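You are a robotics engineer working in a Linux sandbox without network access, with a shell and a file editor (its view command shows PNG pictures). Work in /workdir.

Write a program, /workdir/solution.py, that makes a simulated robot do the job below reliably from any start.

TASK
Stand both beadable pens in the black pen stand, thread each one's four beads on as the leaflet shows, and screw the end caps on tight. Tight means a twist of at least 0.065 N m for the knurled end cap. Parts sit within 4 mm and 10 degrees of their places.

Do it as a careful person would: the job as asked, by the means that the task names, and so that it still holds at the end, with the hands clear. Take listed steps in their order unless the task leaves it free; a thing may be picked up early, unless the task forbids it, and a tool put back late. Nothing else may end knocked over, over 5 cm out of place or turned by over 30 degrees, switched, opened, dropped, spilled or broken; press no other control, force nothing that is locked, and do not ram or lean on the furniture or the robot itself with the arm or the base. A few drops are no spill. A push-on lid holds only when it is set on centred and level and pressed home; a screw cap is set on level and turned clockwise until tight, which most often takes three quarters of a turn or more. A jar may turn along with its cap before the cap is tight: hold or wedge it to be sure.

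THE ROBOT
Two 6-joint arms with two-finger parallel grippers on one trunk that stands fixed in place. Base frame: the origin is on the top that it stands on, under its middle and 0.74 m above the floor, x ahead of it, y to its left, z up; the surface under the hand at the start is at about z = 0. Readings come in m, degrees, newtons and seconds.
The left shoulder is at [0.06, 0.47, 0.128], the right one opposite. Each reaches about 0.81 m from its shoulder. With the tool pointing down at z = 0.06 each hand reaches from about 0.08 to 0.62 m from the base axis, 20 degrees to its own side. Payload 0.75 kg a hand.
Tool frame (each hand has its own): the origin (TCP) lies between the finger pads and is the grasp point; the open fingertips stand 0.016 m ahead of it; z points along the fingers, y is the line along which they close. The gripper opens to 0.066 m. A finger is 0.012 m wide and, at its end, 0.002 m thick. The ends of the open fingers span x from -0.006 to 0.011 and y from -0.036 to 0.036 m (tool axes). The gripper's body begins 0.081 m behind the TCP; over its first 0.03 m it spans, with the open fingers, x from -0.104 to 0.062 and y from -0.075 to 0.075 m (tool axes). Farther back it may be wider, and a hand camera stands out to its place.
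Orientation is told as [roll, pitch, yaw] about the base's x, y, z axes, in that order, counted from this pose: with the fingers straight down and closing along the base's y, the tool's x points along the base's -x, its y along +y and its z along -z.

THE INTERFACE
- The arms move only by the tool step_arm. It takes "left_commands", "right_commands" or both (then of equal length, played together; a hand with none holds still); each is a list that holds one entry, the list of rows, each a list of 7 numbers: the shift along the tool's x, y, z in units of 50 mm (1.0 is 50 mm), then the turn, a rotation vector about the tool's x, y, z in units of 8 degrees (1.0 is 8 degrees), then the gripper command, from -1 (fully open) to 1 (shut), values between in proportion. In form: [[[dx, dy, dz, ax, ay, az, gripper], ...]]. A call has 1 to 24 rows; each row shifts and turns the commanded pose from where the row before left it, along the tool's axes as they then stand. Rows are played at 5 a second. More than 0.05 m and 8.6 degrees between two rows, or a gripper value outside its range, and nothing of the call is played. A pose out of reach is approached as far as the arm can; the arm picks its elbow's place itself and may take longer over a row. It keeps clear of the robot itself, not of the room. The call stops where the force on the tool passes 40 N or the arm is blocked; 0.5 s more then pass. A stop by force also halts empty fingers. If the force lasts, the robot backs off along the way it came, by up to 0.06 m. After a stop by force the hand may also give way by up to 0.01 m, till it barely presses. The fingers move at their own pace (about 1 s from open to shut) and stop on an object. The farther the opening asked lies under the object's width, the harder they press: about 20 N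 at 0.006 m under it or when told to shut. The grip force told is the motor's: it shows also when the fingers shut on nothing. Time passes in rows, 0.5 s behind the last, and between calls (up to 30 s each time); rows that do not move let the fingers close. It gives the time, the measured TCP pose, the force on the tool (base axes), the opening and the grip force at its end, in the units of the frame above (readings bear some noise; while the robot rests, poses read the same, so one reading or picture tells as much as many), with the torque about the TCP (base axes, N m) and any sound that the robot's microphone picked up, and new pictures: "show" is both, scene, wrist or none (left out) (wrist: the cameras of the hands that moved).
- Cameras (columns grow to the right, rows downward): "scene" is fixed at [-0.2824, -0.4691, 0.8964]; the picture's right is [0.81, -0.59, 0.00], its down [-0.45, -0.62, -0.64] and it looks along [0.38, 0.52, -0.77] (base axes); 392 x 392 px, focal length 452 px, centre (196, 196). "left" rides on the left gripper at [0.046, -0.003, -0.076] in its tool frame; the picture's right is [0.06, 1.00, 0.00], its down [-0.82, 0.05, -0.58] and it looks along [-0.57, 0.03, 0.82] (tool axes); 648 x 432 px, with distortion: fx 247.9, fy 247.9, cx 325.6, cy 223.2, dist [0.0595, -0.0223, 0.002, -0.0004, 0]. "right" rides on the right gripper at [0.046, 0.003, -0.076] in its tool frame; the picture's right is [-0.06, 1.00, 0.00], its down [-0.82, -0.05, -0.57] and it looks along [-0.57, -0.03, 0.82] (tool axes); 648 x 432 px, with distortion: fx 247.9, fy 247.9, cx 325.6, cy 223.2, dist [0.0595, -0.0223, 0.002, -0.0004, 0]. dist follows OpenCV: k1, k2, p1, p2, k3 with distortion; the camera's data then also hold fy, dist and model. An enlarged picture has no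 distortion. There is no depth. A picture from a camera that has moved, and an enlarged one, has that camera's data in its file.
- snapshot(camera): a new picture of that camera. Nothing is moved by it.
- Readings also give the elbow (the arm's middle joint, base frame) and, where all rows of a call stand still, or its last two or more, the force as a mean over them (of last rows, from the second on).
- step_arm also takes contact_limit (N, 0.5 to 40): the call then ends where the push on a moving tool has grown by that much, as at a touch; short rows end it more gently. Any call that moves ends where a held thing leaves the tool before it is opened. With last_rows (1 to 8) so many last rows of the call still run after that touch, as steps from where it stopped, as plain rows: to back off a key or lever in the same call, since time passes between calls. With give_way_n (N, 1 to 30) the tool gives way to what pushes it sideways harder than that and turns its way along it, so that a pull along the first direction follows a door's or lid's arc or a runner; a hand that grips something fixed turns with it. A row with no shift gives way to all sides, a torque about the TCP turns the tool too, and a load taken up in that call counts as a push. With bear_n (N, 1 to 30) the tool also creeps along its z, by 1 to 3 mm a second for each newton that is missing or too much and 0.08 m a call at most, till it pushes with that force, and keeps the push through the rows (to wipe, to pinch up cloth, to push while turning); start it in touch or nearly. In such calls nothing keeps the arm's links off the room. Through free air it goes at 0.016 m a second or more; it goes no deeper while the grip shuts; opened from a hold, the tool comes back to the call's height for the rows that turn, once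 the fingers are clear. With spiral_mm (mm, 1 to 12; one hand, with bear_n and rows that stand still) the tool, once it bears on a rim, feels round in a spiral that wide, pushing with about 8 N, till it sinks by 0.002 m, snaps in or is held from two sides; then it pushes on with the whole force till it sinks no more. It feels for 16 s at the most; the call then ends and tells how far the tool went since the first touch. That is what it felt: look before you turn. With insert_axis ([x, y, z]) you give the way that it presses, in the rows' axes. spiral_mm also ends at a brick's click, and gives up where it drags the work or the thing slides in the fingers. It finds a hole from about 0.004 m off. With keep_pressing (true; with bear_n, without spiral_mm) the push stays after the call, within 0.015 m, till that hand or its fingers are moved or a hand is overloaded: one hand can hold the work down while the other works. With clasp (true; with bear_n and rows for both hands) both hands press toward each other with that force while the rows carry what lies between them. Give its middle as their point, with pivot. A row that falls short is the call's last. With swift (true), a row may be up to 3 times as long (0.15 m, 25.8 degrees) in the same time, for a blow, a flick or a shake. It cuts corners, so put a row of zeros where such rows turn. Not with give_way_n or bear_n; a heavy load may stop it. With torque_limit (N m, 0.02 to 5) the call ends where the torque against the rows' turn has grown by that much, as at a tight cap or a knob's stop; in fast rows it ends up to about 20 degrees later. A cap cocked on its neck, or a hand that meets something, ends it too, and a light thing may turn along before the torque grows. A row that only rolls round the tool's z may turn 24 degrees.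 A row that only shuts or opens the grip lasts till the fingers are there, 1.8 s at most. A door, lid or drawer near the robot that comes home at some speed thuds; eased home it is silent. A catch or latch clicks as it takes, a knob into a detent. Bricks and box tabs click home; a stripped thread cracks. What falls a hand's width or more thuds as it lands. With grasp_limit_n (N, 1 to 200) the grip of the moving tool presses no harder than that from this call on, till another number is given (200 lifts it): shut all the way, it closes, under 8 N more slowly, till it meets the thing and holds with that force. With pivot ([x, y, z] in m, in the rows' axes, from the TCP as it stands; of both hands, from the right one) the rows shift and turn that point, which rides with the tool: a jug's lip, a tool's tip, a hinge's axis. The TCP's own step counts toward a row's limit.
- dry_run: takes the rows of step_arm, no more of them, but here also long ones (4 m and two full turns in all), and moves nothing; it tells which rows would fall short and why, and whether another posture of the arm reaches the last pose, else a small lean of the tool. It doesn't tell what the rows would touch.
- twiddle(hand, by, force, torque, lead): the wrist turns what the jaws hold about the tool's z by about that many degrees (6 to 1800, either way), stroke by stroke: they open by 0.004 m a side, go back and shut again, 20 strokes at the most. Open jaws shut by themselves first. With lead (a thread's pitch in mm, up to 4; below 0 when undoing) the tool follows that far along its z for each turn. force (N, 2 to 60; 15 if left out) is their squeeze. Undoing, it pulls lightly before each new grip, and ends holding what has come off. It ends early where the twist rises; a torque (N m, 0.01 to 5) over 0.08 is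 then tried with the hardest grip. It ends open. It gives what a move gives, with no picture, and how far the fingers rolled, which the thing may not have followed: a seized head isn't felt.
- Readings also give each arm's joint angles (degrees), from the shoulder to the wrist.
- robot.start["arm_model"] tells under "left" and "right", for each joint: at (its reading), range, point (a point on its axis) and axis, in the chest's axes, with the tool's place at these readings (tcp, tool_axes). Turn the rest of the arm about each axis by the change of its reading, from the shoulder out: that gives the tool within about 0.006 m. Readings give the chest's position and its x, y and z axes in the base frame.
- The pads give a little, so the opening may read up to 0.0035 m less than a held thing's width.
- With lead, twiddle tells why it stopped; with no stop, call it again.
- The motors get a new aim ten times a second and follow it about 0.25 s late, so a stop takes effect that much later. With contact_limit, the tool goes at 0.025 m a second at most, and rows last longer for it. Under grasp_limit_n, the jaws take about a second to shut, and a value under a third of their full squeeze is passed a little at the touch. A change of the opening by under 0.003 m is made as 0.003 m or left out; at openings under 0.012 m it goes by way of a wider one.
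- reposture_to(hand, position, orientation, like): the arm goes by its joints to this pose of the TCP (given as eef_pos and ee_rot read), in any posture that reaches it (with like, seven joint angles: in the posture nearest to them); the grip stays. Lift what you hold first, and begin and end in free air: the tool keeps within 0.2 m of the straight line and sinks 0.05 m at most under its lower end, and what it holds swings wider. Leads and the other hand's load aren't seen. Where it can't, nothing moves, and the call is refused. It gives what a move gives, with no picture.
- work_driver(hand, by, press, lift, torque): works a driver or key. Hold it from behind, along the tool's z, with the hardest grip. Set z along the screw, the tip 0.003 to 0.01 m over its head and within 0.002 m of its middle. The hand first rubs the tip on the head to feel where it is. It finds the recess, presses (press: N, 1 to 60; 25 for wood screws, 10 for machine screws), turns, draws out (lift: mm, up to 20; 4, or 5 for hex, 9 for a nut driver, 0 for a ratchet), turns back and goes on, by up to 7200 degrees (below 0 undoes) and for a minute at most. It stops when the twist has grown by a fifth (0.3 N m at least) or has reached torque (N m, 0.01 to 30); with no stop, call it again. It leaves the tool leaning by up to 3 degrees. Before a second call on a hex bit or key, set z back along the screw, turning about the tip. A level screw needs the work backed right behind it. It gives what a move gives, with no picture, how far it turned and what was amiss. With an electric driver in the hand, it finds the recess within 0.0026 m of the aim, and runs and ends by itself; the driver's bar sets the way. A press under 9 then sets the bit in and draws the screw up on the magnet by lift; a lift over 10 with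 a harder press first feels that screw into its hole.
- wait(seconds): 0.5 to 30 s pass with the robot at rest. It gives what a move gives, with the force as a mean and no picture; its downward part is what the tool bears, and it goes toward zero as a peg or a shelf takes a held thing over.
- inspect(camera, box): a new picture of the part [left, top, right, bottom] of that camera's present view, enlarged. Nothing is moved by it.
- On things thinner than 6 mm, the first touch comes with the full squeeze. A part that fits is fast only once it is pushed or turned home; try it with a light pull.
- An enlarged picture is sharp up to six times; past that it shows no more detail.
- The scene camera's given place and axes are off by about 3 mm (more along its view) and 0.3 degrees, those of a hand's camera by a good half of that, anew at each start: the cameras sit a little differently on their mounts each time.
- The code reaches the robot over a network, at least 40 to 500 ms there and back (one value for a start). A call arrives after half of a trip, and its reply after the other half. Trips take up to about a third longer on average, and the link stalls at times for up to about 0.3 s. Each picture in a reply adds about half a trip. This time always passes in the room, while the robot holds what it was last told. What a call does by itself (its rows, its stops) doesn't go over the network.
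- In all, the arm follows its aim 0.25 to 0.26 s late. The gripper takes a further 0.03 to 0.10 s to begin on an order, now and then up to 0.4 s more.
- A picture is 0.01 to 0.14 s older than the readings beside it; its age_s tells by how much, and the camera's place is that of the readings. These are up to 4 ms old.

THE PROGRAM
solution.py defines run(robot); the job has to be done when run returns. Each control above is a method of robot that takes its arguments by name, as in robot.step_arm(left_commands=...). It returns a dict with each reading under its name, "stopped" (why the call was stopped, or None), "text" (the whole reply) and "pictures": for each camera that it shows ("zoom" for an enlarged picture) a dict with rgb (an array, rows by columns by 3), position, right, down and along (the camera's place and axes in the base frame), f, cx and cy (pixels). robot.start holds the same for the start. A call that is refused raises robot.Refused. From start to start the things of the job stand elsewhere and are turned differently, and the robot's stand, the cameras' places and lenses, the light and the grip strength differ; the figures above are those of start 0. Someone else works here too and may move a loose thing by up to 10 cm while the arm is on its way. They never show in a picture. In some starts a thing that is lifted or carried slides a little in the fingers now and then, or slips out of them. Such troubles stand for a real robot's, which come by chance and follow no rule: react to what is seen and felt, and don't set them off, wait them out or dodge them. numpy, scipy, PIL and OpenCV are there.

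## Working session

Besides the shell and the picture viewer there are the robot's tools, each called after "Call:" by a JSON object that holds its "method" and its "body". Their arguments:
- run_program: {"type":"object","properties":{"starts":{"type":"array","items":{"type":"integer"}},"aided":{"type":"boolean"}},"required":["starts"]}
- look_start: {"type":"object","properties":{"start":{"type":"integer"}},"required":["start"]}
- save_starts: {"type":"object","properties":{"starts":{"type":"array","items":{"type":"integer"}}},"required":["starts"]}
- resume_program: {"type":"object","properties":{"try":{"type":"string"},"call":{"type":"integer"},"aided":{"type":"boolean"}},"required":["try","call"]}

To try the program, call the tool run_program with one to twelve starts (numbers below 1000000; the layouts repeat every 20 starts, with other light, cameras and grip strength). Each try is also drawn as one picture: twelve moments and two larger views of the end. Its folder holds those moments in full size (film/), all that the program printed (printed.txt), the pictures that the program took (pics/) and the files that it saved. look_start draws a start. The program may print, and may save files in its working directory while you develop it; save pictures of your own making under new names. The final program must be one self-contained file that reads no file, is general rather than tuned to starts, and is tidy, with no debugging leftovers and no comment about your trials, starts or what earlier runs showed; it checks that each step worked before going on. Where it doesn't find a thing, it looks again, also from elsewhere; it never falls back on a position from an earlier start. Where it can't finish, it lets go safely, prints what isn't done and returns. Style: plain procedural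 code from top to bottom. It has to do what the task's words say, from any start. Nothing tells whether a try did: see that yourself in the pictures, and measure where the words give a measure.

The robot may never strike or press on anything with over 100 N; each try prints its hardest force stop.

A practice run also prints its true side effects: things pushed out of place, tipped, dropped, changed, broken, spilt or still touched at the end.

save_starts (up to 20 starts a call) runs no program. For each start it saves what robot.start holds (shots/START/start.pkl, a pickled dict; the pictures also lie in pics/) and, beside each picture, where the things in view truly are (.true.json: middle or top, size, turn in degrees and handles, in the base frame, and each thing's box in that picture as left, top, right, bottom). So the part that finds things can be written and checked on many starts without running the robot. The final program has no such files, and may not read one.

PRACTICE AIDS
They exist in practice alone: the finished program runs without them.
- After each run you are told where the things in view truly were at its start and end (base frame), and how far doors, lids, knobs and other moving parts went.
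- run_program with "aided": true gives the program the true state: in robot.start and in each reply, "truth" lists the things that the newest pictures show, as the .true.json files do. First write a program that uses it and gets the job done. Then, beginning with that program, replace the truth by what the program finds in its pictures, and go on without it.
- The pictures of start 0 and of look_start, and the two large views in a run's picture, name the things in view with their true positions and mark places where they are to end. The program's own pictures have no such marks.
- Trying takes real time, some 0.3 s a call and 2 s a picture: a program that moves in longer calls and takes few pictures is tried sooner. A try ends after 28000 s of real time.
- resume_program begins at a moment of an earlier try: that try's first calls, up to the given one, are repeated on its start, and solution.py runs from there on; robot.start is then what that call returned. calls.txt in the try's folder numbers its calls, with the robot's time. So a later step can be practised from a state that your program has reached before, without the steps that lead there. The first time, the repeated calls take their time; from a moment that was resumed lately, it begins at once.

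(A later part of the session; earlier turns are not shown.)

Call:
{"method": "run_program", "body": {"starts": [0,1,3,4,5,6,7,8,9,10,11,12], "aided": true}}

```text
start 0: the program ran to its end; ended at 1337 s after 581 calls; force stops 0; side effects: none; picture: runs/023_start0/film.png
truly, at the start (base frame, m): black pen stand middle [0.121, 0.001, 0.024], turned -95.0 degrees; pink beadable pen middle [0.158, 0.185, 0.078], turned -90.0 degrees; purple round bead middle [0.113, -0.216, 0.014], turned -174.0 degrees; white faceted bead middle [0.182, -0.121, 0.013], turned -64.0 degrees; red round bead middle [0.123, 0.206, 0.014], turned 73.0 degrees; teal beadable pen middle [0.158, -0.195, 0.078], turned -90.0 degrees; blue round bead middle [0.168, 0.274, 0.008], turned -170.0 degrees; yellow faceted bead middle [0.076, 0.253, 0.013], turned 33.0 degrees; silver spacer bead middle [0.121, -0.258, 0.01], turned -110.0 degrees; green round bead middle [0.0, -0.159, 0.008], turned -26.0 degrees; knurled end cap middle [0.014, -0.26, 0.013], turned 138.0 degrees; pink t-shirt middle [0.362, -0.461, 0.026], its own corners (two of the hem, then the upper outer ends) [[0.38, -0.468, 0.001], [0.346, -0.41, 0.001], [0.324, -0.374, 0.005], [0.429, -0.534, 0.001]], the middle of its top edge [0.362, -0.346, 0.001], 24% lying open; bead board middle [0.1, -0.195, 0.025], turned -90.0 degrees; bead board middle [0.1, 0.185, 0.025], turned -90.0 degrees
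truly, at the end (base frame, m): black pen stand middle [0.122, 0.001, 0.024], turned -95.0 degrees; pink beadable pen middle [0.125, 0.04, 0.076], turned 175.0 degrees; purple round bead middle [0.125, 0.04, 0.089], turned 141.0 degrees; gold spacer bead middle [0.125, 0.04, 0.101], turned 136.0 degrees; white faceted bead middle [0.124, 0.04, 0.112], turned -91.0 degrees; red round bead middle [0.124, 0.04, 0.127], turned 144.0 degrees; teal beadable pen middle [0.118, -0.039, 0.076], turned -95.0 degrees; blue round bead middle [0.118, -0.039, 0.089], turned 41.0 degrees; green round bead middle [0.118, -0.039, 0.127], turned 102.0 degrees; knurled end cap middle [0.118, -0.039, 0.142], turned -87.0 degrees; knurled end cap middle [0.125, 0.04, 0.142], turned -87.0 degrees; pink t-shirt middle [0.362, -0.461, 0.026], its own corners (two of the hem, then the upper outer ends) [[0.38, -0.468, 0.001], [0.346, -0.41, 0.001], [0.324, -0.374, 0.005], [0.429, -0.534, 0.001]], the middle of its top edge [0.362, -0.346, 0.001], 24% lying open; bead board middle [0.1, -0.196, 0.025], turned -90.0 degrees; bead board middle [0.098, 0.182, 0.025], turned -91.0 degrees
Both pens are beaded and their caps are tight.

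start 1: the program ran to its end; ended at 836 s after 568 calls; force stops 0; side effects: none; picture: runs/023_start1/film.png
truly, at the start (base frame, m): black pen stand middle [0.248, -0.017, 0.024], turned 94.0 degrees; pink beadable pen middle [0.258, 0.185, 0.078], turned -90.0 degrees; purple round bead middle [0.156, -0.298, 0.008], turned 25.0 degrees; gold spacer bead middle [0.101, 0.202, 0.004], turned -1.0 degrees; red round bead middle [0.23, 0.237, 0.014], turned -86.0 degrees; teal beadable pen middle [0.258, -0.195, 0.078], turned -90.0 degrees; blue round bead middle [0.185, 0.254, 0.014], turned -121.0 degrees; yellow faceted bead middle [0.141, 0.261, 0.013], turned 75.0 degrees; silver spacer bead middle [0.299, -0.123, 0.004], turned 13.0 degrees; green round bead middle [0.264, -0.257, 0.014], turned 162.0 degrees; knurled end cap middle [0.159, 0.171, 0.013], turned 10.0 degrees; beaded pens leaflet middle [0.461, -0.016, 0.133], turned -94.0 degrees; bead board middle [0.2, 0.185, 0.025], turned -90.0 degrees; bead board middle [0.2, -0.195, 0.025], turned -90.0 degrees; pink t-shirt middle [0.462, -0.461, 0.026], its own corners (two of the hem, then the upper outer ends) [[0.48, -0.468, 0.001], [0.446, -0.41, 0.001], [0.424, -0.374, 0.005], [0.529, -0.534, 0.001]], the middle of its top edge [0.461, -0.346, 0.001], 24% lying open
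truly, at the end (base frame, m): black pen stand middle [0.248, -0.017, 0.024], turned 94.0 degrees; pink beadable pen middle [0.245, 0.022, 0.076], turned 4.0 degrees; purple round bead middle [0.245, 0.022, 0.089], turned -34.0 degrees; gold spacer bead middle [0.245, 0.022, 0.101], turned -80.0 degrees; white faceted bead middle [0.245, 0.022, 0.112], turned 100.0 degrees; red round bead middle [0.245, 0.022, 0.127], turned -58.0 degrees; teal beadable pen middle [0.251, -0.057, 0.076], turned -87.0 degrees; blue round bead middle [0.25, -0.058, 0.089], turned 117.0 degrees; yellow faceted bead middle [0.251, -0.058, 0.104], turned 32.0 degrees; silver spacer bead middle [0.25, -0.057, 0.115], turned -119.0 degrees; green round bead middle [0.251, -0.057, 0.127], turned 135.0 degrees; knurled end cap middle [0.245, 0.022, 0.143], turned -127.0 degrees; knurled end cap middle [0.251, -0.057, 0.142], turned 73.0 degrees; pink t-shirt middle [0.462, -0.461, 0.026], its own corners (two of the hem, then the upper outer ends) [[0.48, -0.468, 0.001], [0.446, -0.41, 0.001], [0.424, -0.374, 0.005], [0.529, -0.534, 0.001]], the middle of its top edge [0.461, -0.346, 0.001], 24% lying open; bead board middle [0.2, 0.185, 0.025], turned -90.0 degrees; bead board middle [0.2, -0.196, 0.025], turned -90.0 degrees
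Both pens are beaded and their caps are tight.

start 3: the program ran to its end; ended at 1095 s after 533 calls; force stops 0; side effects: none; picture: runs/023_start3/film.png
truly, at the start (base frame, m): black pen stand middle [0.157, -0.042, 0.024], turned -101.0 degrees; pink beadable pen middle [0.208, 0.135, 0.078], turned -90.0 degrees; purple round bead middle [0.15, -0.222, 0.014], turned 45.0 degrees; white faceted bead middle [0.142, -0.317, 0.013], turned 165.0 degrees; teal beadable pen middle [0.208, -0.245, 0.078], turned -90.0 degrees; blue round bead middle [0.104, 0.102, 0.014], turned 31.0 degrees; yellow faceted bead middle [0.227, 0.078, 0.013], turned 121.0 degrees; silver spacer bead middle [0.234, -0.178, 0.01], turned -80.0 degrees; green round bead middle [0.035, -0.191, 0.008], turned -115.0 degrees; knurled end cap middle [0.176, 0.081, 0.013], turned 149.0 degrees; knurled end cap middle [0.137, -0.263, 0.013], turned 96.0 degrees; pink t-shirt middle [0.413, -0.511, 0.026], its own corners (two of the hem, then the upper outer ends) [[0.43, -0.518, 0.001], [0.396, -0.46, 0.001], [0.374, -0.424, 0.006], [0.479, -0.584, 0.001]], the middle of its top edge [0.412, -0.396, 0.005], 24% lying open; beaded pens leaflet middle [0.397, -0.183, 0.133], turned -98.0 degrees; folded teal t-shirt middle [0.346, 0.828, 0.031], turned -89.0 degrees; folded purple t-shirt middle [0.353, 0.829, 0.01], turned -91.0 degrees; bead board middle [0.15, -0.245, 0.025], turned -90.0 degrees
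truly, at the end (base frame, m): black pen stand middle [0.156, -0.042, 0.024], turned -101.0 degrees; pink beadable pen middle [0.164, -0.003, 0.076], turned 166.0 degrees; purple round bead middle [0.164, -0.003, 0.089], turned -70.0 degrees; gold spacer bead middle [0.164, -0.003, 0.101], turned -15.0 degrees; white faceted bead middle [0.164, -0.003, 0.112], turned -150.0 degrees; red round bead middle [0.164, -0.003, 0.127], turned -102.0 degrees; teal beadable pen middle [0.149, -0.081, 0.076], turned 79.0 degrees; knurled end cap middle [0.149, -0.081, 0.142], turned 69.0 degrees; knurled end cap middle [0.164, -0.003, 0.142], turned 50.0 degrees; pink t-shirt middle [0.413, -0.511, 0.026], its own corners (two of the hem, then the upper outer ends) [[0.43, -0.518, 0.001], [0.396, -0.46, 0.001], [0.374, -0.424, 0.006], [0.479, -0.584, 0.001]], the middle of its top edge [0.412, -0.396, 0.005], 24% lying open; bead board middle [0.148, -0.246, 0.025], turned -91.0 degrees; beaded pens leaflet middle [0.397, -0.183, 0.133], turned -98.0 degrees
Both pens are beaded and their caps are tight.

start 4: the program ran to its end; ended at 1095 s after 549 calls; force stops 0; side effects: none; picture: runs/023_start4/film.png
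truly, at the start (base frame, m): black pen stand middle [0.265, -0.04, 0.024], turned -84.0 degrees; pink beadable pen middle [0.308, 0.135, 0.078], turned -90.0 degrees; purple round bead middle [0.276, -0.216, 0.014], turned 7.0 degrees; gold spacer bead middle [0.344, 0.221, 0.004], turned -157.0 degrees; white faceted bead middle [0.299, -0.305, 0.013], turned -113.0 degrees; red round bead middle [0.292, 0.066, 0.014], turned -163.0 degrees; teal beadable pen middle [0.308, -0.245, 0.078], turned -90.0 degrees; blue round bead middle [0.244, 0.093, 0.014], turned 112.0 degrees; yellow faceted bead middle [0.163, 0.16, 0.013], turned 61.0 degrees; silver spacer bead middle [0.311, -0.198, 0.01], turned -104.0 degrees; green round bead middle [0.255, -0.286, 0.014], turned -68.0 degrees; knurled end cap middle [0.342, 0.043, 0.007], turned -139.0 degrees; knurled end cap middle [0.144, -0.221, 0.007], turned -82.0 degrees; beaded pens leaflet middle [0.505, -0.024, 0.133], turned -83.0 degrees; bead board middle [0.25, 0.135, 0.025], turned -90.0 degrees; bead board middle [0.25, -0.245, 0.025], turned -90.0 degrees
truly, at the end (base frame, m): black pen stand middle [0.264, -0.04, 0.024], turned -83.0 degrees; pink beadable pen middle [0.259, -0.001, 0.076], turned -83.0 degrees; purple round bead middle [0.259, -0.001, 0.089], turned 63.0 degrees; gold spacer bead middle [0.259, -0.001, 0.101], turned -31.0 degrees; white faceted bead middle [0.259, -0.001, 0.112], turned 43.0 degrees; red round bead middle [0.259, -0.001, 0.127], turned -103.0 degrees; teal beadable pen middle [0.268, -0.08, 0.076], turned -173.0 degrees; blue round bead middle [0.268, -0.08, 0.089], turned 82.0 degrees; yellow faceted bead middle [0.268, -0.08, 0.104], turned -161.0 degrees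; silver spacer bead middle [0.268, -0.08, 0.115], turned -146.0 degrees; green round bead middle [0.268, -0.08, 0.127], turned -67.0 degrees; knurled end cap middle [0.268, -0.08, 0.142], turned -113.0 degrees; knurled end cap middle [0.259, -0.001, 0.143], turned 132.0 degrees; bead board middle [0.249, -0.246, 0.025], turned -90.0 degrees; pink t-shirt middle [0.512, -0.511, 0.026], its own corners (two of the hem, then the upper outer ends) [[0.53, -0.518, 0.001], [0.496, -0.46, 0.001], [0.474, -0.424, 0.005], [0.579, -0.584, 0.001]], the middle of its top edge [0.511, -0.396, 0.001], 24% lying open
Not done: the cap of the pink pen is not tight.

start 5: the program ran to its end; ended at 1125 s after 624 calls; force stops 0; side effects: none; picture: runs/023_start5/film.png
truly, at the start (base frame, m): black pen stand middle [0.227, -0.051, 0.024], turned -76.0 degrees; pink beadable pen middle [0.258, 0.135, 0.078], turned -90.0 degrees; purple round bead middle [0.204, -0.292, 0.014], turned 116.0 degrees; gold spacer bead middle [0.28, 0.057, 0.01], turned 148.0 degrees; white faceted bead middle [0.145, -0.273, 0.013], turned -112.0 degrees; red round bead middle [0.246, 0.194, 0.014], turned 43.0 degrees; teal beadable pen middle [0.258, -0.245, 0.078], turned -90.0 degrees; blue round bead middle [0.172, 0.178, 0.014], turned 59.0 degrees; yellow faceted bead middle [0.191, 0.246, 0.007], turned -112.0 degrees; silver spacer bead middle [0.152, -0.199, 0.01], turned 115.0 degrees; green round bead middle [0.252, -0.313, 0.014], turned 28.0 degrees; knurled end cap middle [0.301, 0.113, 0.007], turned -87.0 degrees; knurled end cap middle [0.091, -0.27, 0.007], turned 77.0 degrees; bead board middle [0.2, -0.245, 0.025], turned -90.0 degrees; pink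 t-shirt middle [0.462, -0.511, 0.026], its own corners (two of the hem, then the upper outer ends) [[0.48, -0.518, 0.001], [0.446, -0.46, 0.001], [0.424, -0.424, 0.005], [0.529, -0.584, 0.001]], the middle of its top edge [0.462, -0.396, 0.001], 24% lying open; beaded pens leaflet middle [0.454, -0.147, 0.133], turned -97.0 degrees
truly, at the end (base frame, m): black pen stand middle [0.227, -0.051, 0.024], turned -76.0 degrees; pink beadable pen middle [0.218, -0.012, 0.076], turned -170.0 degrees; purple round bead middle [0.218, -0.012, 0.089], turned 109.0 degrees; gold spacer bead middle [0.218, -0.012, 0.101], turned -8.0 degrees; white faceted bead middle [0.218, -0.012, 0.112], turned -121.0 degrees; red round bead middle [0.218, -0.012, 0.127], turned -110.0 degrees; teal beadable pen middle [0.236, -0.09, 0.076], turned -80.0 degrees; blue round bead middle [0.237, -0.09, 0.089], turned -157.0 degrees; yellow faceted bead middle [0.237, -0.09, 0.104], turned -120.0 degrees; green round bead middle [0.236, -0.09, 0.127], turned -174.0 degrees; knurled end cap middle [0.218, -0.012, 0.142], turned -132.0 degrees; knurled end cap middle [0.236, -0.09, 0.142], turned -146.0 degrees; pink t-shirt middle [0.462, -0.511, 0.026], its own corners (two of the hem, then the upper outer ends) [[0.48, -0.518, 0.001], [0.446, -0.46, 0.001], [0.424, -0.424, 0.005], [0.529, -0.584, 0.001]], the middle of its top edge [0.462, -0.396, 0.001], 24% lying open; bead board middle [0.199, -0.245, 0.025], turned -90.0 degrees; beaded pens leaflet middle [0.454, -0.147, 0.133], turned -97.0 degrees
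Both pens are beaded and their caps are tight.

start 6: the program ran to its end; ended at 898 s after 661 calls; force stops 0; side effects: none; picture: runs/023_start6/film.png
truly, at the start (base frame, m): black pen stand middle [0.221, -0.011, 0.024], turned -87.0 degrees; pink beadable pen middle [0.258, 0.185, 0.078], turned -90.0 degrees; purple round bead middle [0.116, -0.245, 0.014], turned -79.0 degrees; gold spacer bead middle [0.237, 0.222, 0.01], turned -164.0 degrees; white faceted bead middle [0.13, -0.153, 0.013], turned 34.0 degrees; red round bead middle [0.203, 0.202, 0.014], turned -21.0 degrees; teal beadable pen middle [0.258, -0.195, 0.078], turned -90.0 degrees; blue round bead middle [0.165, 0.192, 0.014], turned 94.0 degrees; yellow faceted bead middle [0.189, 0.274, 0.007], turned 106.0 degrees; green round bead middle [0.272, -0.149, 0.014], turned -35.0 degrees; knurled end cap middle [0.231, 0.094, 0.007], turned 3.0 degrees; knurled end cap middle [0.101, -0.214, 0.007], turned -178.0 degrees; beaded pens leaflet middle [0.432, -0.111, 0.133], turned -93.0 degrees; bead board middle [0.2, 0.185, 0.025], turned -90.0 degrees; bead board middle [0.2, -0.195, 0.025], turned -90.0 degrees; pink t-shirt middle [0.462, -0.461, 0.026], its own corners (two of the hem, then the upper outer ends) [[0.48, -0.468, 0.001], [0.446, -0.41, 0.001], [0.424, -0.374, 0.005], [0.529, -0.534, 0.001]], the middle of its top edge [0.461, -0.346, 0.001], 24% lying open
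truly, at the end (base frame, m): black pen stand middle [0.221, -0.011, 0.024], turned -87.0 degrees; pink beadable pen middle [0.219, 0.029, 0.076], turned -177.0 degrees; purple round bead middle [0.22, 0.029, 0.089], turned 38.0 degrees; gold spacer bead middle [0.236, 0.222, 0.01], turned -164.0 degrees; white faceted bead middle [0.129, -0.153, 0.013], turned 34.0 degrees; red round bead middle [0.202, 0.202, 0.014], turned -20.0 degrees; teal beadable pen middle [0.224, -0.051, 0.076], turned -87.0 degrees; blue round bead middle [0.223, -0.051, 0.089], turned -53.0 degrees; yellow faceted bead middle [0.224, -0.051, 0.104], turned -53.0 degrees; silver spacer bead middle [0.217, -0.106, 0.007], turned -5.0 degrees; green round bead middle [0.271, -0.149, 0.014], turned -35.0 degrees; knurled end cap middle [0.167, 0.088, 0.007], turned -76.0 degrees; knurled end cap middle [0.101, -0.214, 0.007], turned -178.0 degrees; pink t-shirt middle [0.462, -0.461, 0.026], its own corners (two of the hem, then the upper outer ends) [[0.48, -0.468, 0.001], [0.446, -0.41, 0.001], [0.424, -0.374, 0.005], [0.529, -0.534, 0.001]], the middle of its top edge [0.461, -0.346, 0.001], 24% lying open; bead board middle [0.199, -0.195, 0.025], turned -90.0 degrees; bead board middle [0.199, 0.185, 0.025], turned -90.0 degrees
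Not done: the job stopped at the step 'gold' for the pink pen.

start 7: the program ran to its end; ended at 1124 s after 647 calls; force stops 0; side effects: none; picture: runs/023_start7/film.png
truly, at the start (base frame, m): black pen stand middle [0.157, 0.002, 0.024], turned -88.0 degrees; pink beadable pen middle [0.208, 0.185, 0.078], turned -90.0 degrees; purple round bead middle [0.083, -0.319, 0.008], turned -4.0 degrees; white faceted bead middle [0.17, -0.123, 0.013], turned -90.0 degrees; red round bead middle [0.082, 0.25, 0.014], turned 128.0 degrees; teal beadable pen middle [0.208, -0.195, 0.078], turned -90.0 degrees; blue round bead middle [0.267, 0.197, 0.008], turned 156.0 degrees; yellow faceted bead middle [0.073, 0.17, 0.013], turned -166.0 degrees; silver spacer bead middle [0.234, -0.137, 0.01], turned -42.0 degrees; green round bead middle [0.198, -0.295, 0.008], turned 85.0 degrees; knurled end cap middle [0.25, 0.099, 0.007], turned 167.0 degrees; knurled end cap middle [0.098, -0.19, 0.013], turned 98.0 degrees; pink t-shirt middle [0.412, -0.461, 0.026], its own corners (two of the hem, then the upper outer ends) [[0.43, -0.468, 0.001], [0.396, -0.41, 0.001], [0.374, -0.374, 0.005], [0.479, -0.534, 0.001]], the middle of its top edge [0.411, -0.346, 0.001], 24% lying open; bead board middle [0.15, -0.195, 0.025], turned -90.0 degrees; beaded pens leaflet middle [0.429, -0.057, 0.133], turned -89.0 degrees; bead board middle [0.15, 0.185, 0.025], turned -90.0 degrees
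truly, at the end (base frame, m): black pen stand middle [0.157, 0.002, 0.024], turned -88.0 degrees; pink beadable pen middle [0.155, 0.042, 0.076], turned -178.0 degrees; purple round bead middle [0.155, 0.042, 0.089], turned 154.0 degrees; gold spacer bead middle [0.155, 0.043, 0.101], turned 75.0 degrees; white faceted bead middle [0.156, 0.043, 0.112], turned 4.0 degrees; red round bead middle [0.156, 0.043, 0.127], turned 76.0 degrees; teal beadable pen middle [0.159, -0.038, 0.076], turned -88.0 degrees; blue round bead middle [0.159, -0.037, 0.089], turned -18.0 degrees; yellow faceted bead middle [0.159, -0.037, 0.104], turned 72.0 degrees; green round bead middle [0.159, -0.037, 0.127], turned -49.0 degrees; knurled end cap middle [0.159, -0.038, 0.142], turned -6.0 degrees; knurled end cap middle [0.155, 0.042, 0.143], turned 61.0 degrees; pink t-shirt middle [0.412, -0.461, 0.026], its own corners (two of the hem, then the upper outer ends) [[0.43, -0.468, 0.001], [0.396, -0.41, 0.001], [0.374, -0.374, 0.005], [0.479, -0.534, 0.001]], the middle of its top edge [0.411, -0.346, 0.001], 24% lying open; bead board middle [0.152, -0.195, 0.025], turned -90.0 degrees; bead board middle [0.147, 0.187, 0.025], turned -90.0 degrees
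Not done: the cap of the pink pen is not tight.

start 8: the program ran to its end; ended at 1048 s after 615 calls; force stops 0; side effects: none; picture: runs/023_start8/film.png
truly, at the start (base frame, m): black pen stand middle [0.222, -0.006, 0.024], turned -87.0 degrees; pink beadable pen middle [0.258, 0.185, 0.078], turned -90.0 degrees; purple round bead middle [0.257, -0.087, 0.008], turned -147.0 degrees; gold spacer bead middle [0.277, 0.263, 0.01], turned 100.0 degrees; white faceted bead middle [0.219, -0.284, 0.007], turned 44.0 degrees; red round bead middle [0.117, 0.225, 0.014], turned 61.0 degrees; teal beadable pen middle [0.258, -0.195, 0.078], turned -90.0 degrees; blue round bead middle [0.216, 0.279, 0.008], turned -40.0 degrees; yellow faceted bead middle [0.227, 0.152, 0.013], turned 170.0 degrees; silver spacer bead middle [0.273, -0.268, 0.01], turned -44.0 degrees; green round bead middle [0.19, -0.222, 0.014], turned 112.0 degrees; knurled end cap middle [0.248, 0.097, 0.007], turned -18.0 degrees; knurled end cap middle [0.144, -0.217, 0.013], turned -96.0 degrees; beaded pens leaflet middle [0.46, 0.044, 0.133], turned -79.0 degrees; bead board middle [0.2, 0.185, 0.025], turned -90.0 degrees; bead board middle [0.2, -0.195, 0.025], turned -90.0 degrees
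truly, at the end (base frame, m): black pen stand middle [0.222, -0.006, 0.024], turned -87.0 degrees; pink beadable pen middle [0.22, 0.034, 0.076], turned -178.0 degrees; purple round bead middle [0.22, 0.034, 0.089], turned -134.0 degrees; gold spacer bead middle [0.22, 0.034, 0.101], turned 67.0 degrees; white faceted bead middle [0.22, 0.034, 0.112], turned -158.0 degrees; red round bead middle [0.22, 0.034, 0.127], turned 57.0 degrees; teal beadable pen middle [0.224, -0.046, 0.076], turned 2.0 degrees; blue round bead middle [0.224, -0.046, 0.089], turned 17.0 degrees; yellow faceted bead middle [0.224, -0.046, 0.104], turned 17.0 degrees; silver spacer bead middle [0.224, -0.046, 0.115], turned -50.0 degrees; knurled end cap middle [0.22, 0.034, 0.142], turned -115.0 degrees; knurled end cap middle [0.224, -0.046, 0.142], turned -107.0 degrees; pink t-shirt middle [0.462, -0.461, 0.026], its own corners (two of the hem, then the upper outer ends) [[0.48, -0.468, 0.001], [0.446, -0.41, 0.001], [0.424, -0.374, 0.005], [0.529, -0.534, 0.001]], the middle of its top edge [0.461, -0.346, 0.001], 24% lying open; bead board middle [0.199, -0.196, 0.025], turned -90.0 degrees; bead board middle [0.2, 0.186, 0.025], turned -90.0 degrees
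Both pens are beaded and their caps are tight.

start 9: the program ran to its end; ended at 1853 s after 1204 calls; force stops 1, the hardest at 53 N; side effects: none; picture: runs/023_start9/film.png
truly, at the start (base frame, m): black pen stand middle [0.177, 0.004, 0.024], turned -99.0 degrees; pink beadable pen middle [0.208, 0.185, 0.078], turned -90.0 degrees; red round bead middle [0.13, 0.26, 0.014], turned -173.0 degrees; teal beadable pen middle [0.208, -0.195, 0.078], turned -90.0 degrees; pink t-shirt middle [0.412, -0.461, 0.026], its own corners (two of the hem, then the upper outer ends) [[0.43, -0.468, 0.001], [0.396, -0.41, 0.001], [0.374, -0.374, 0.005], [0.479, -0.534, 0.001]], the middle of its top edge [0.411, -0.346, 0.001], 24% lying open; bead board middle [0.15, -0.195, 0.025], turned -90.0 degrees; bead board middle [0.15, 0.185, 0.025], turned -90.0 degrees
truly, at the end (base frame, m): black pen stand middle [0.175, 0.004, 0.024], turned -98.0 degrees; pink beadable pen middle [0.181, 0.043, 0.076], turned 172.0 degrees; teal beadable pen middle [0.17, -0.036, 0.076], turned -98.0 degrees; pink t-shirt middle [0.412, -0.461, 0.026], its own corners (two of the hem, then the upper outer ends) [[0.43, -0.468, 0.001], [0.396, -0.41, 0.001], [0.374, -0.374, 0.005], [0.479, -0.534, 0.001]], the middle of its top edge [0.411, -0.346, 0.001], 24% lying open; bead board middle [0.149, -0.195, 0.025], turned -90.0 degrees; bead board middle [0.147, 0.186, 0.025], turned -89.0 degrees
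Not done: the job stopped at the step 'cap' for the pink pen.

start 10: the program ran to its end; ended at 789 s after 568 calls; force stops 0; side effects: none; picture: runs/023_start10/film.png
truly, at the start (base frame, m): black pen stand middle [0.246, -0.069, 0.024], turned 112.0 degrees; pink beadable pen middle [0.258, 0.135, 0.078], turned -90.0 degrees; purple round bead middle [0.303, -0.279, 0.008], turned 24.0 degrees; white faceted bead middle [0.127, -0.218, 0.013], turned 93.0 degrees; red round bead middle [0.234, 0.094, 0.014], turned 177.0 degrees; teal beadable pen middle [0.258, -0.245, 0.078], turned -90.0 degrees; blue round bead middle [0.173, 0.045, 0.008], turned -6.0 degrees; yellow faceted bead middle [0.193, 0.103, 0.013], turned -158.0 degrees; silver spacer bead middle [0.138, -0.277, 0.01], turned 1.0 degrees; green round bead middle [0.221, -0.187, 0.014], turned 179.0 degrees; knurled end cap middle [0.289, 0.122, 0.013], turned -172.0 degrees; knurled end cap middle [0.122, -0.337, 0.007], turned 179.0 degrees; pink t-shirt middle [0.462, -0.511, 0.026], its own corners (two of the hem, then the upper outer ends) [[0.48, -0.518, 0.001], [0.446, -0.46, 0.001], [0.424, -0.424, 0.005], [0.529, -0.584, 0.001]], the middle of its top edge [0.461, -0.396, 0.001], 24% lying open; bead board middle [0.2, -0.245, 0.025], turned -90.0 degrees; beaded pens leaflet middle [0.443, -0.163, 0.133], turned -90.0 degrees; folded teal t-shirt middle [0.397, 0.828, 0.031], turned -90.0 degrees
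truly, at the end (base frame, m): black pen stand middle [0.246, -0.069, 0.024], turned 112.0 degrees; pink beadable pen middle [0.231, -0.032, 0.076], turned -159.0 degrees; purple round bead middle [0.231, -0.031, 0.089], turned -72.0 degrees; white faceted bead middle [0.127, -0.218, 0.013], turned 93.0 degrees; red round bead middle [0.234, 0.096, 0.014], turned 177.0 degrees; teal beadable pen middle [0.261, -0.106, 0.076], turned -68.0 degrees; blue round bead middle [0.261, -0.106, 0.089], turned -31.0 degrees; yellow faceted bead middle [0.193, 0.104, 0.013], turned -157.0 degrees; silver spacer bead middle [0.138, -0.277, 0.01], turned 1.0 degrees; green round bead middle [0.221, -0.187, 0.014], turned 179.0 degrees; knurled end cap middle [0.289, 0.124, 0.013], turned -172.0 degrees; knurled end cap middle [0.122, -0.337, 0.007], turned 179.0 degrees; pink t-shirt middle [0.462, -0.511, 0.026], its own corners (two of the hem, then the upper outer ends) [[0.48, -0.518, 0.001], [0.446, -0.46, 0.001], [0.424, -0.424, 0.005], [0.529, -0.584, 0.001]], the middle of its top edge [0.461, -0.396, 0.001], 24% lying open; bead board middle [0.2, -0.245, 0.025], turned -90.0 degrees; beaded pens leaflet middle [0.443, -0.163, 0.133], turned -90.0 degrees; bead board middle [0.2, 0.136, 0.025], turned -90.0 degrees
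Not done: the job stopped at the step 'yellow' for the teal pen.

start 11: the program ran to its end; ended at 615 s after 426 calls; force stops 0; side effects: none; picture: runs/023_start11/film.png
truly, at the start (base frame, m): black pen stand middle [0.214, -0.047, 0.024], turned -88.0 degrees; pink beadable pen middle [0.258, 0.135, 0.078], turned -90.0 degrees; purple round bead middle [0.194, -0.209, 0.014], turned -49.0 degrees; gold spacer bead middle [0.289, 0.108, 0.01], turned 5.0 degrees; white faceted bead middle [0.178, -0.247, 0.013], turned -147.0 degrees; red round bead middle [0.152, 0.186, 0.014], turned -138.0 degrees; teal beadable pen middle [0.258, -0.245, 0.078], turned -90.0 degrees; blue round bead middle [0.101, 0.12, 0.008], turned 11.0 degrees; yellow faceted bead middle [0.231, 0.098, 0.013], turned -58.0 degrees; silver spacer bead middle [0.297, -0.272, 0.004], turned -167.0 degrees; green round bead middle [0.15, -0.208, 0.014], turned 51.0 degrees; knurled end cap middle [0.193, 0.175, 0.013], turned -105.0 degrees; knurled end cap middle [0.14, -0.297, 0.013], turned -90.0 degrees; bead board middle [0.2, -0.245, 0.025], turned -90.0 degrees; folded teal t-shirt middle [0.397, 0.828, 0.031], turned -90.0 degrees; folded purple t-shirt middle [0.404, 0.829, 0.01], turned -91.0 degrees
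truly, at the end (base frame, m): black pen stand middle [0.214, -0.047, 0.024], turned -88.0 degrees; pink beadable pen middle [0.213, -0.007, 0.076], turned -178.0 degrees; purple round bead middle [0.193, -0.209, 0.014], turned -49.0 degrees; white faceted bead middle [0.177, -0.247, 0.013], turned -147.0 degrees; red round bead middle [0.151, 0.187, 0.014], turned -138.0 degrees; teal beadable pen middle [0.215, -0.088, 0.076], turned -89.0 degrees; blue round bead middle [0.101, 0.12, 0.008], turned 11.0 degrees; yellow faceted bead middle [0.23, 0.099, 0.013], turned -58.0 degrees; silver spacer bead middle [0.297, -0.272, 0.004], turned -167.0 degrees; green round bead middle [0.149, -0.208, 0.014], turned 51.0 degrees; knurled end cap middle [0.192, 0.176, 0.013], turned -105.0 degrees; knurled end cap middle [0.139, -0.297, 0.013], turned -90.0 degrees; pink t-shirt middle [0.462, -0.511, 0.026], its own corners (two of the hem, then the upper outer ends) [[0.48, -0.518, 0.001], [0.446, -0.46, 0.001], [0.424, -0.424, 0.005], [0.529, -0.584, 0.001]], the middle of its top edge [0.461, -0.396, 0.001], 24% lying open; bead board middle [0.199, -0.245, 0.025], turned -90.0 degrees
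Not done: the job stopped at the step 'blue' for the teal pen.

start 12: the program ran to its end; ended at 1006 s after 535 calls; force stops 0; side effects: none; picture: runs/023_start12/film.png
truly, at the start (base frame, m): black pen stand middle [0.215, -0.001, 0.024], turned -94.0 degrees; pink beadable pen middle [0.258, 0.185, 0.078], turned -90.0 degrees; purple round bead middle [0.174, -0.143, 0.014], turned -94.0 degrees; gold spacer bead middle [0.238, 0.1, 0.007], turned -120.0 degrees; white faceted bead middle [0.285, -0.288, 0.008], turned -124.0 degrees; red round bead middle [0.211, 0.221, 0.014], turned 124.0 degrees; teal beadable pen middle [0.258, -0.195, 0.078], turned -90.0 degrees; blue round bead middle [0.283, 0.119, 0.014], turned 177.0 degrees; yellow faceted bead middle [0.248, 0.145, 0.013], turned 157.0 degrees; silver spacer bead middle [0.282, -0.152, 0.01], turned -10.0 degrees; green round bead middle [0.168, -0.192, 0.014], turned -176.0 degrees; knurled end cap middle [0.298, 0.192, 0.007], turned 147.0 degrees; beaded pens leaflet middle [0.476, 0.054, 0.133], turned -95.0 degrees; bead board middle [0.2, 0.185, 0.025], turned -90.0 degrees; bead board middle [0.2, -0.195, 0.025], turned -90.0 degrees; pink t-shirt middle [0.462, -0.461, 0.026], its own corners (two of the hem, then the upper outer ends) [[0.48, -0.468, 0.001], [0.446, -0.41, 0.001], [0.424, -0.374, 0.005], [0.529, -0.534, 0.001]], the middle of its top edge [0.461, -0.346, 0.001], 24% lying open
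truly, at the end (base frame, m): black pen stand middle [0.214, -0.001, 0.024], turned -95.0 degrees; pink beadable pen middle [0.217, 0.039, 0.076], turned 175.0 degrees; purple round bead middle [0.217, 0.039, 0.089], turned -6.0 degrees; gold spacer bead middle [0.217, 0.039, 0.101], turned -51.0 degrees; white faceted bead middle [0.217, 0.04, 0.112], turned -53.0 degrees; red round bead middle [0.217, 0.039, 0.127], turned 24.0 degrees; teal beadable pen middle [0.211, -0.04, 0.076], turned -98.0 degrees; blue round bead middle [0.21, -0.04, 0.089], turned -55.0 degrees; yellow faceted bead middle [0.211, -0.04, 0.104], turned 20.0 degrees; silver spacer bead middle [0.211, -0.04, 0.115], turned 143.0 degrees; green round bead middle [0.211, -0.04, 0.127], turned 162.0 degrees; knurled end cap middle [0.217, 0.039, 0.143], turned 110.0 degrees; knurled end cap middle [0.211, -0.04, 0.142], turned 133.0 degrees; pink t-shirt middle [0.462, -0.461, 0.026], its own corners (two of the hem, then the upper outer ends) [[0.48, -0.468, 0.001], [0.446, -0.41, 0.001], [0.424, -0.374, 0.005], [0.529, -0.534, 0.001]], the middle of its top edge [0.461, -0.346, 0.001], 24% lying open; bead board middle [0.2, -0.195, 0.025], turned -90.0 degrees; bead board middle [0.199, 0.186, 0.025], turned -90.0 degrees
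Both pens are beaded and their caps are tight.
```

```bash
cd /workdir/dev; ls; wc -l src/*.py; ls ../runs | tail -20
```

```text
an_axis.py
an_band.py
an_band2.py
an_band3.py
an_big.py
an_cal.py
an_col.py
an_dead.py
an_depth.py
an_dims.py
an_feas.py
an_fing.py
an_fing2.py
an_fing3.py
an_gold.py
an_lag.py
an_load.py
an_lying.py
an_model.py
an_model2.py
an_parts.py
an_pen.py
an_pencol.py
an_pins.py
an_rod.py
an_self.py
an_show.py
an_spots.py
an_spots2.py
an_trim.py
base0.py
base1.py
base2.py
build.sh
calib.py
calib2.py
ed.py
exp13.py
exp16.py
exp17.py
exp18.py
fing.py
harness.py
kin.py
lib.py
lint.py
logs.py
mock.py
mont.py
plot.py
rb.py
show.py
src
src_v1
src_v2
  237 src/10_core.py
  340 src/20_vision.py
  213 src/30_plan.py
  107 src/40_calibrate.py
  356 src/50_find.py
  211 src/60_handle.py
  154 src/70_mount.py
   93 src/80_run.py
 1711 total
021_start1
021_start2
021_start3
021_start4
022_start1
022_start2
022_start3
022_start4
023_start0
023_start1
023_start10
023_start11
023_start12
023_start3
023_start4
023_start5
023_start6
023_start7
023_start8
023_start9
```

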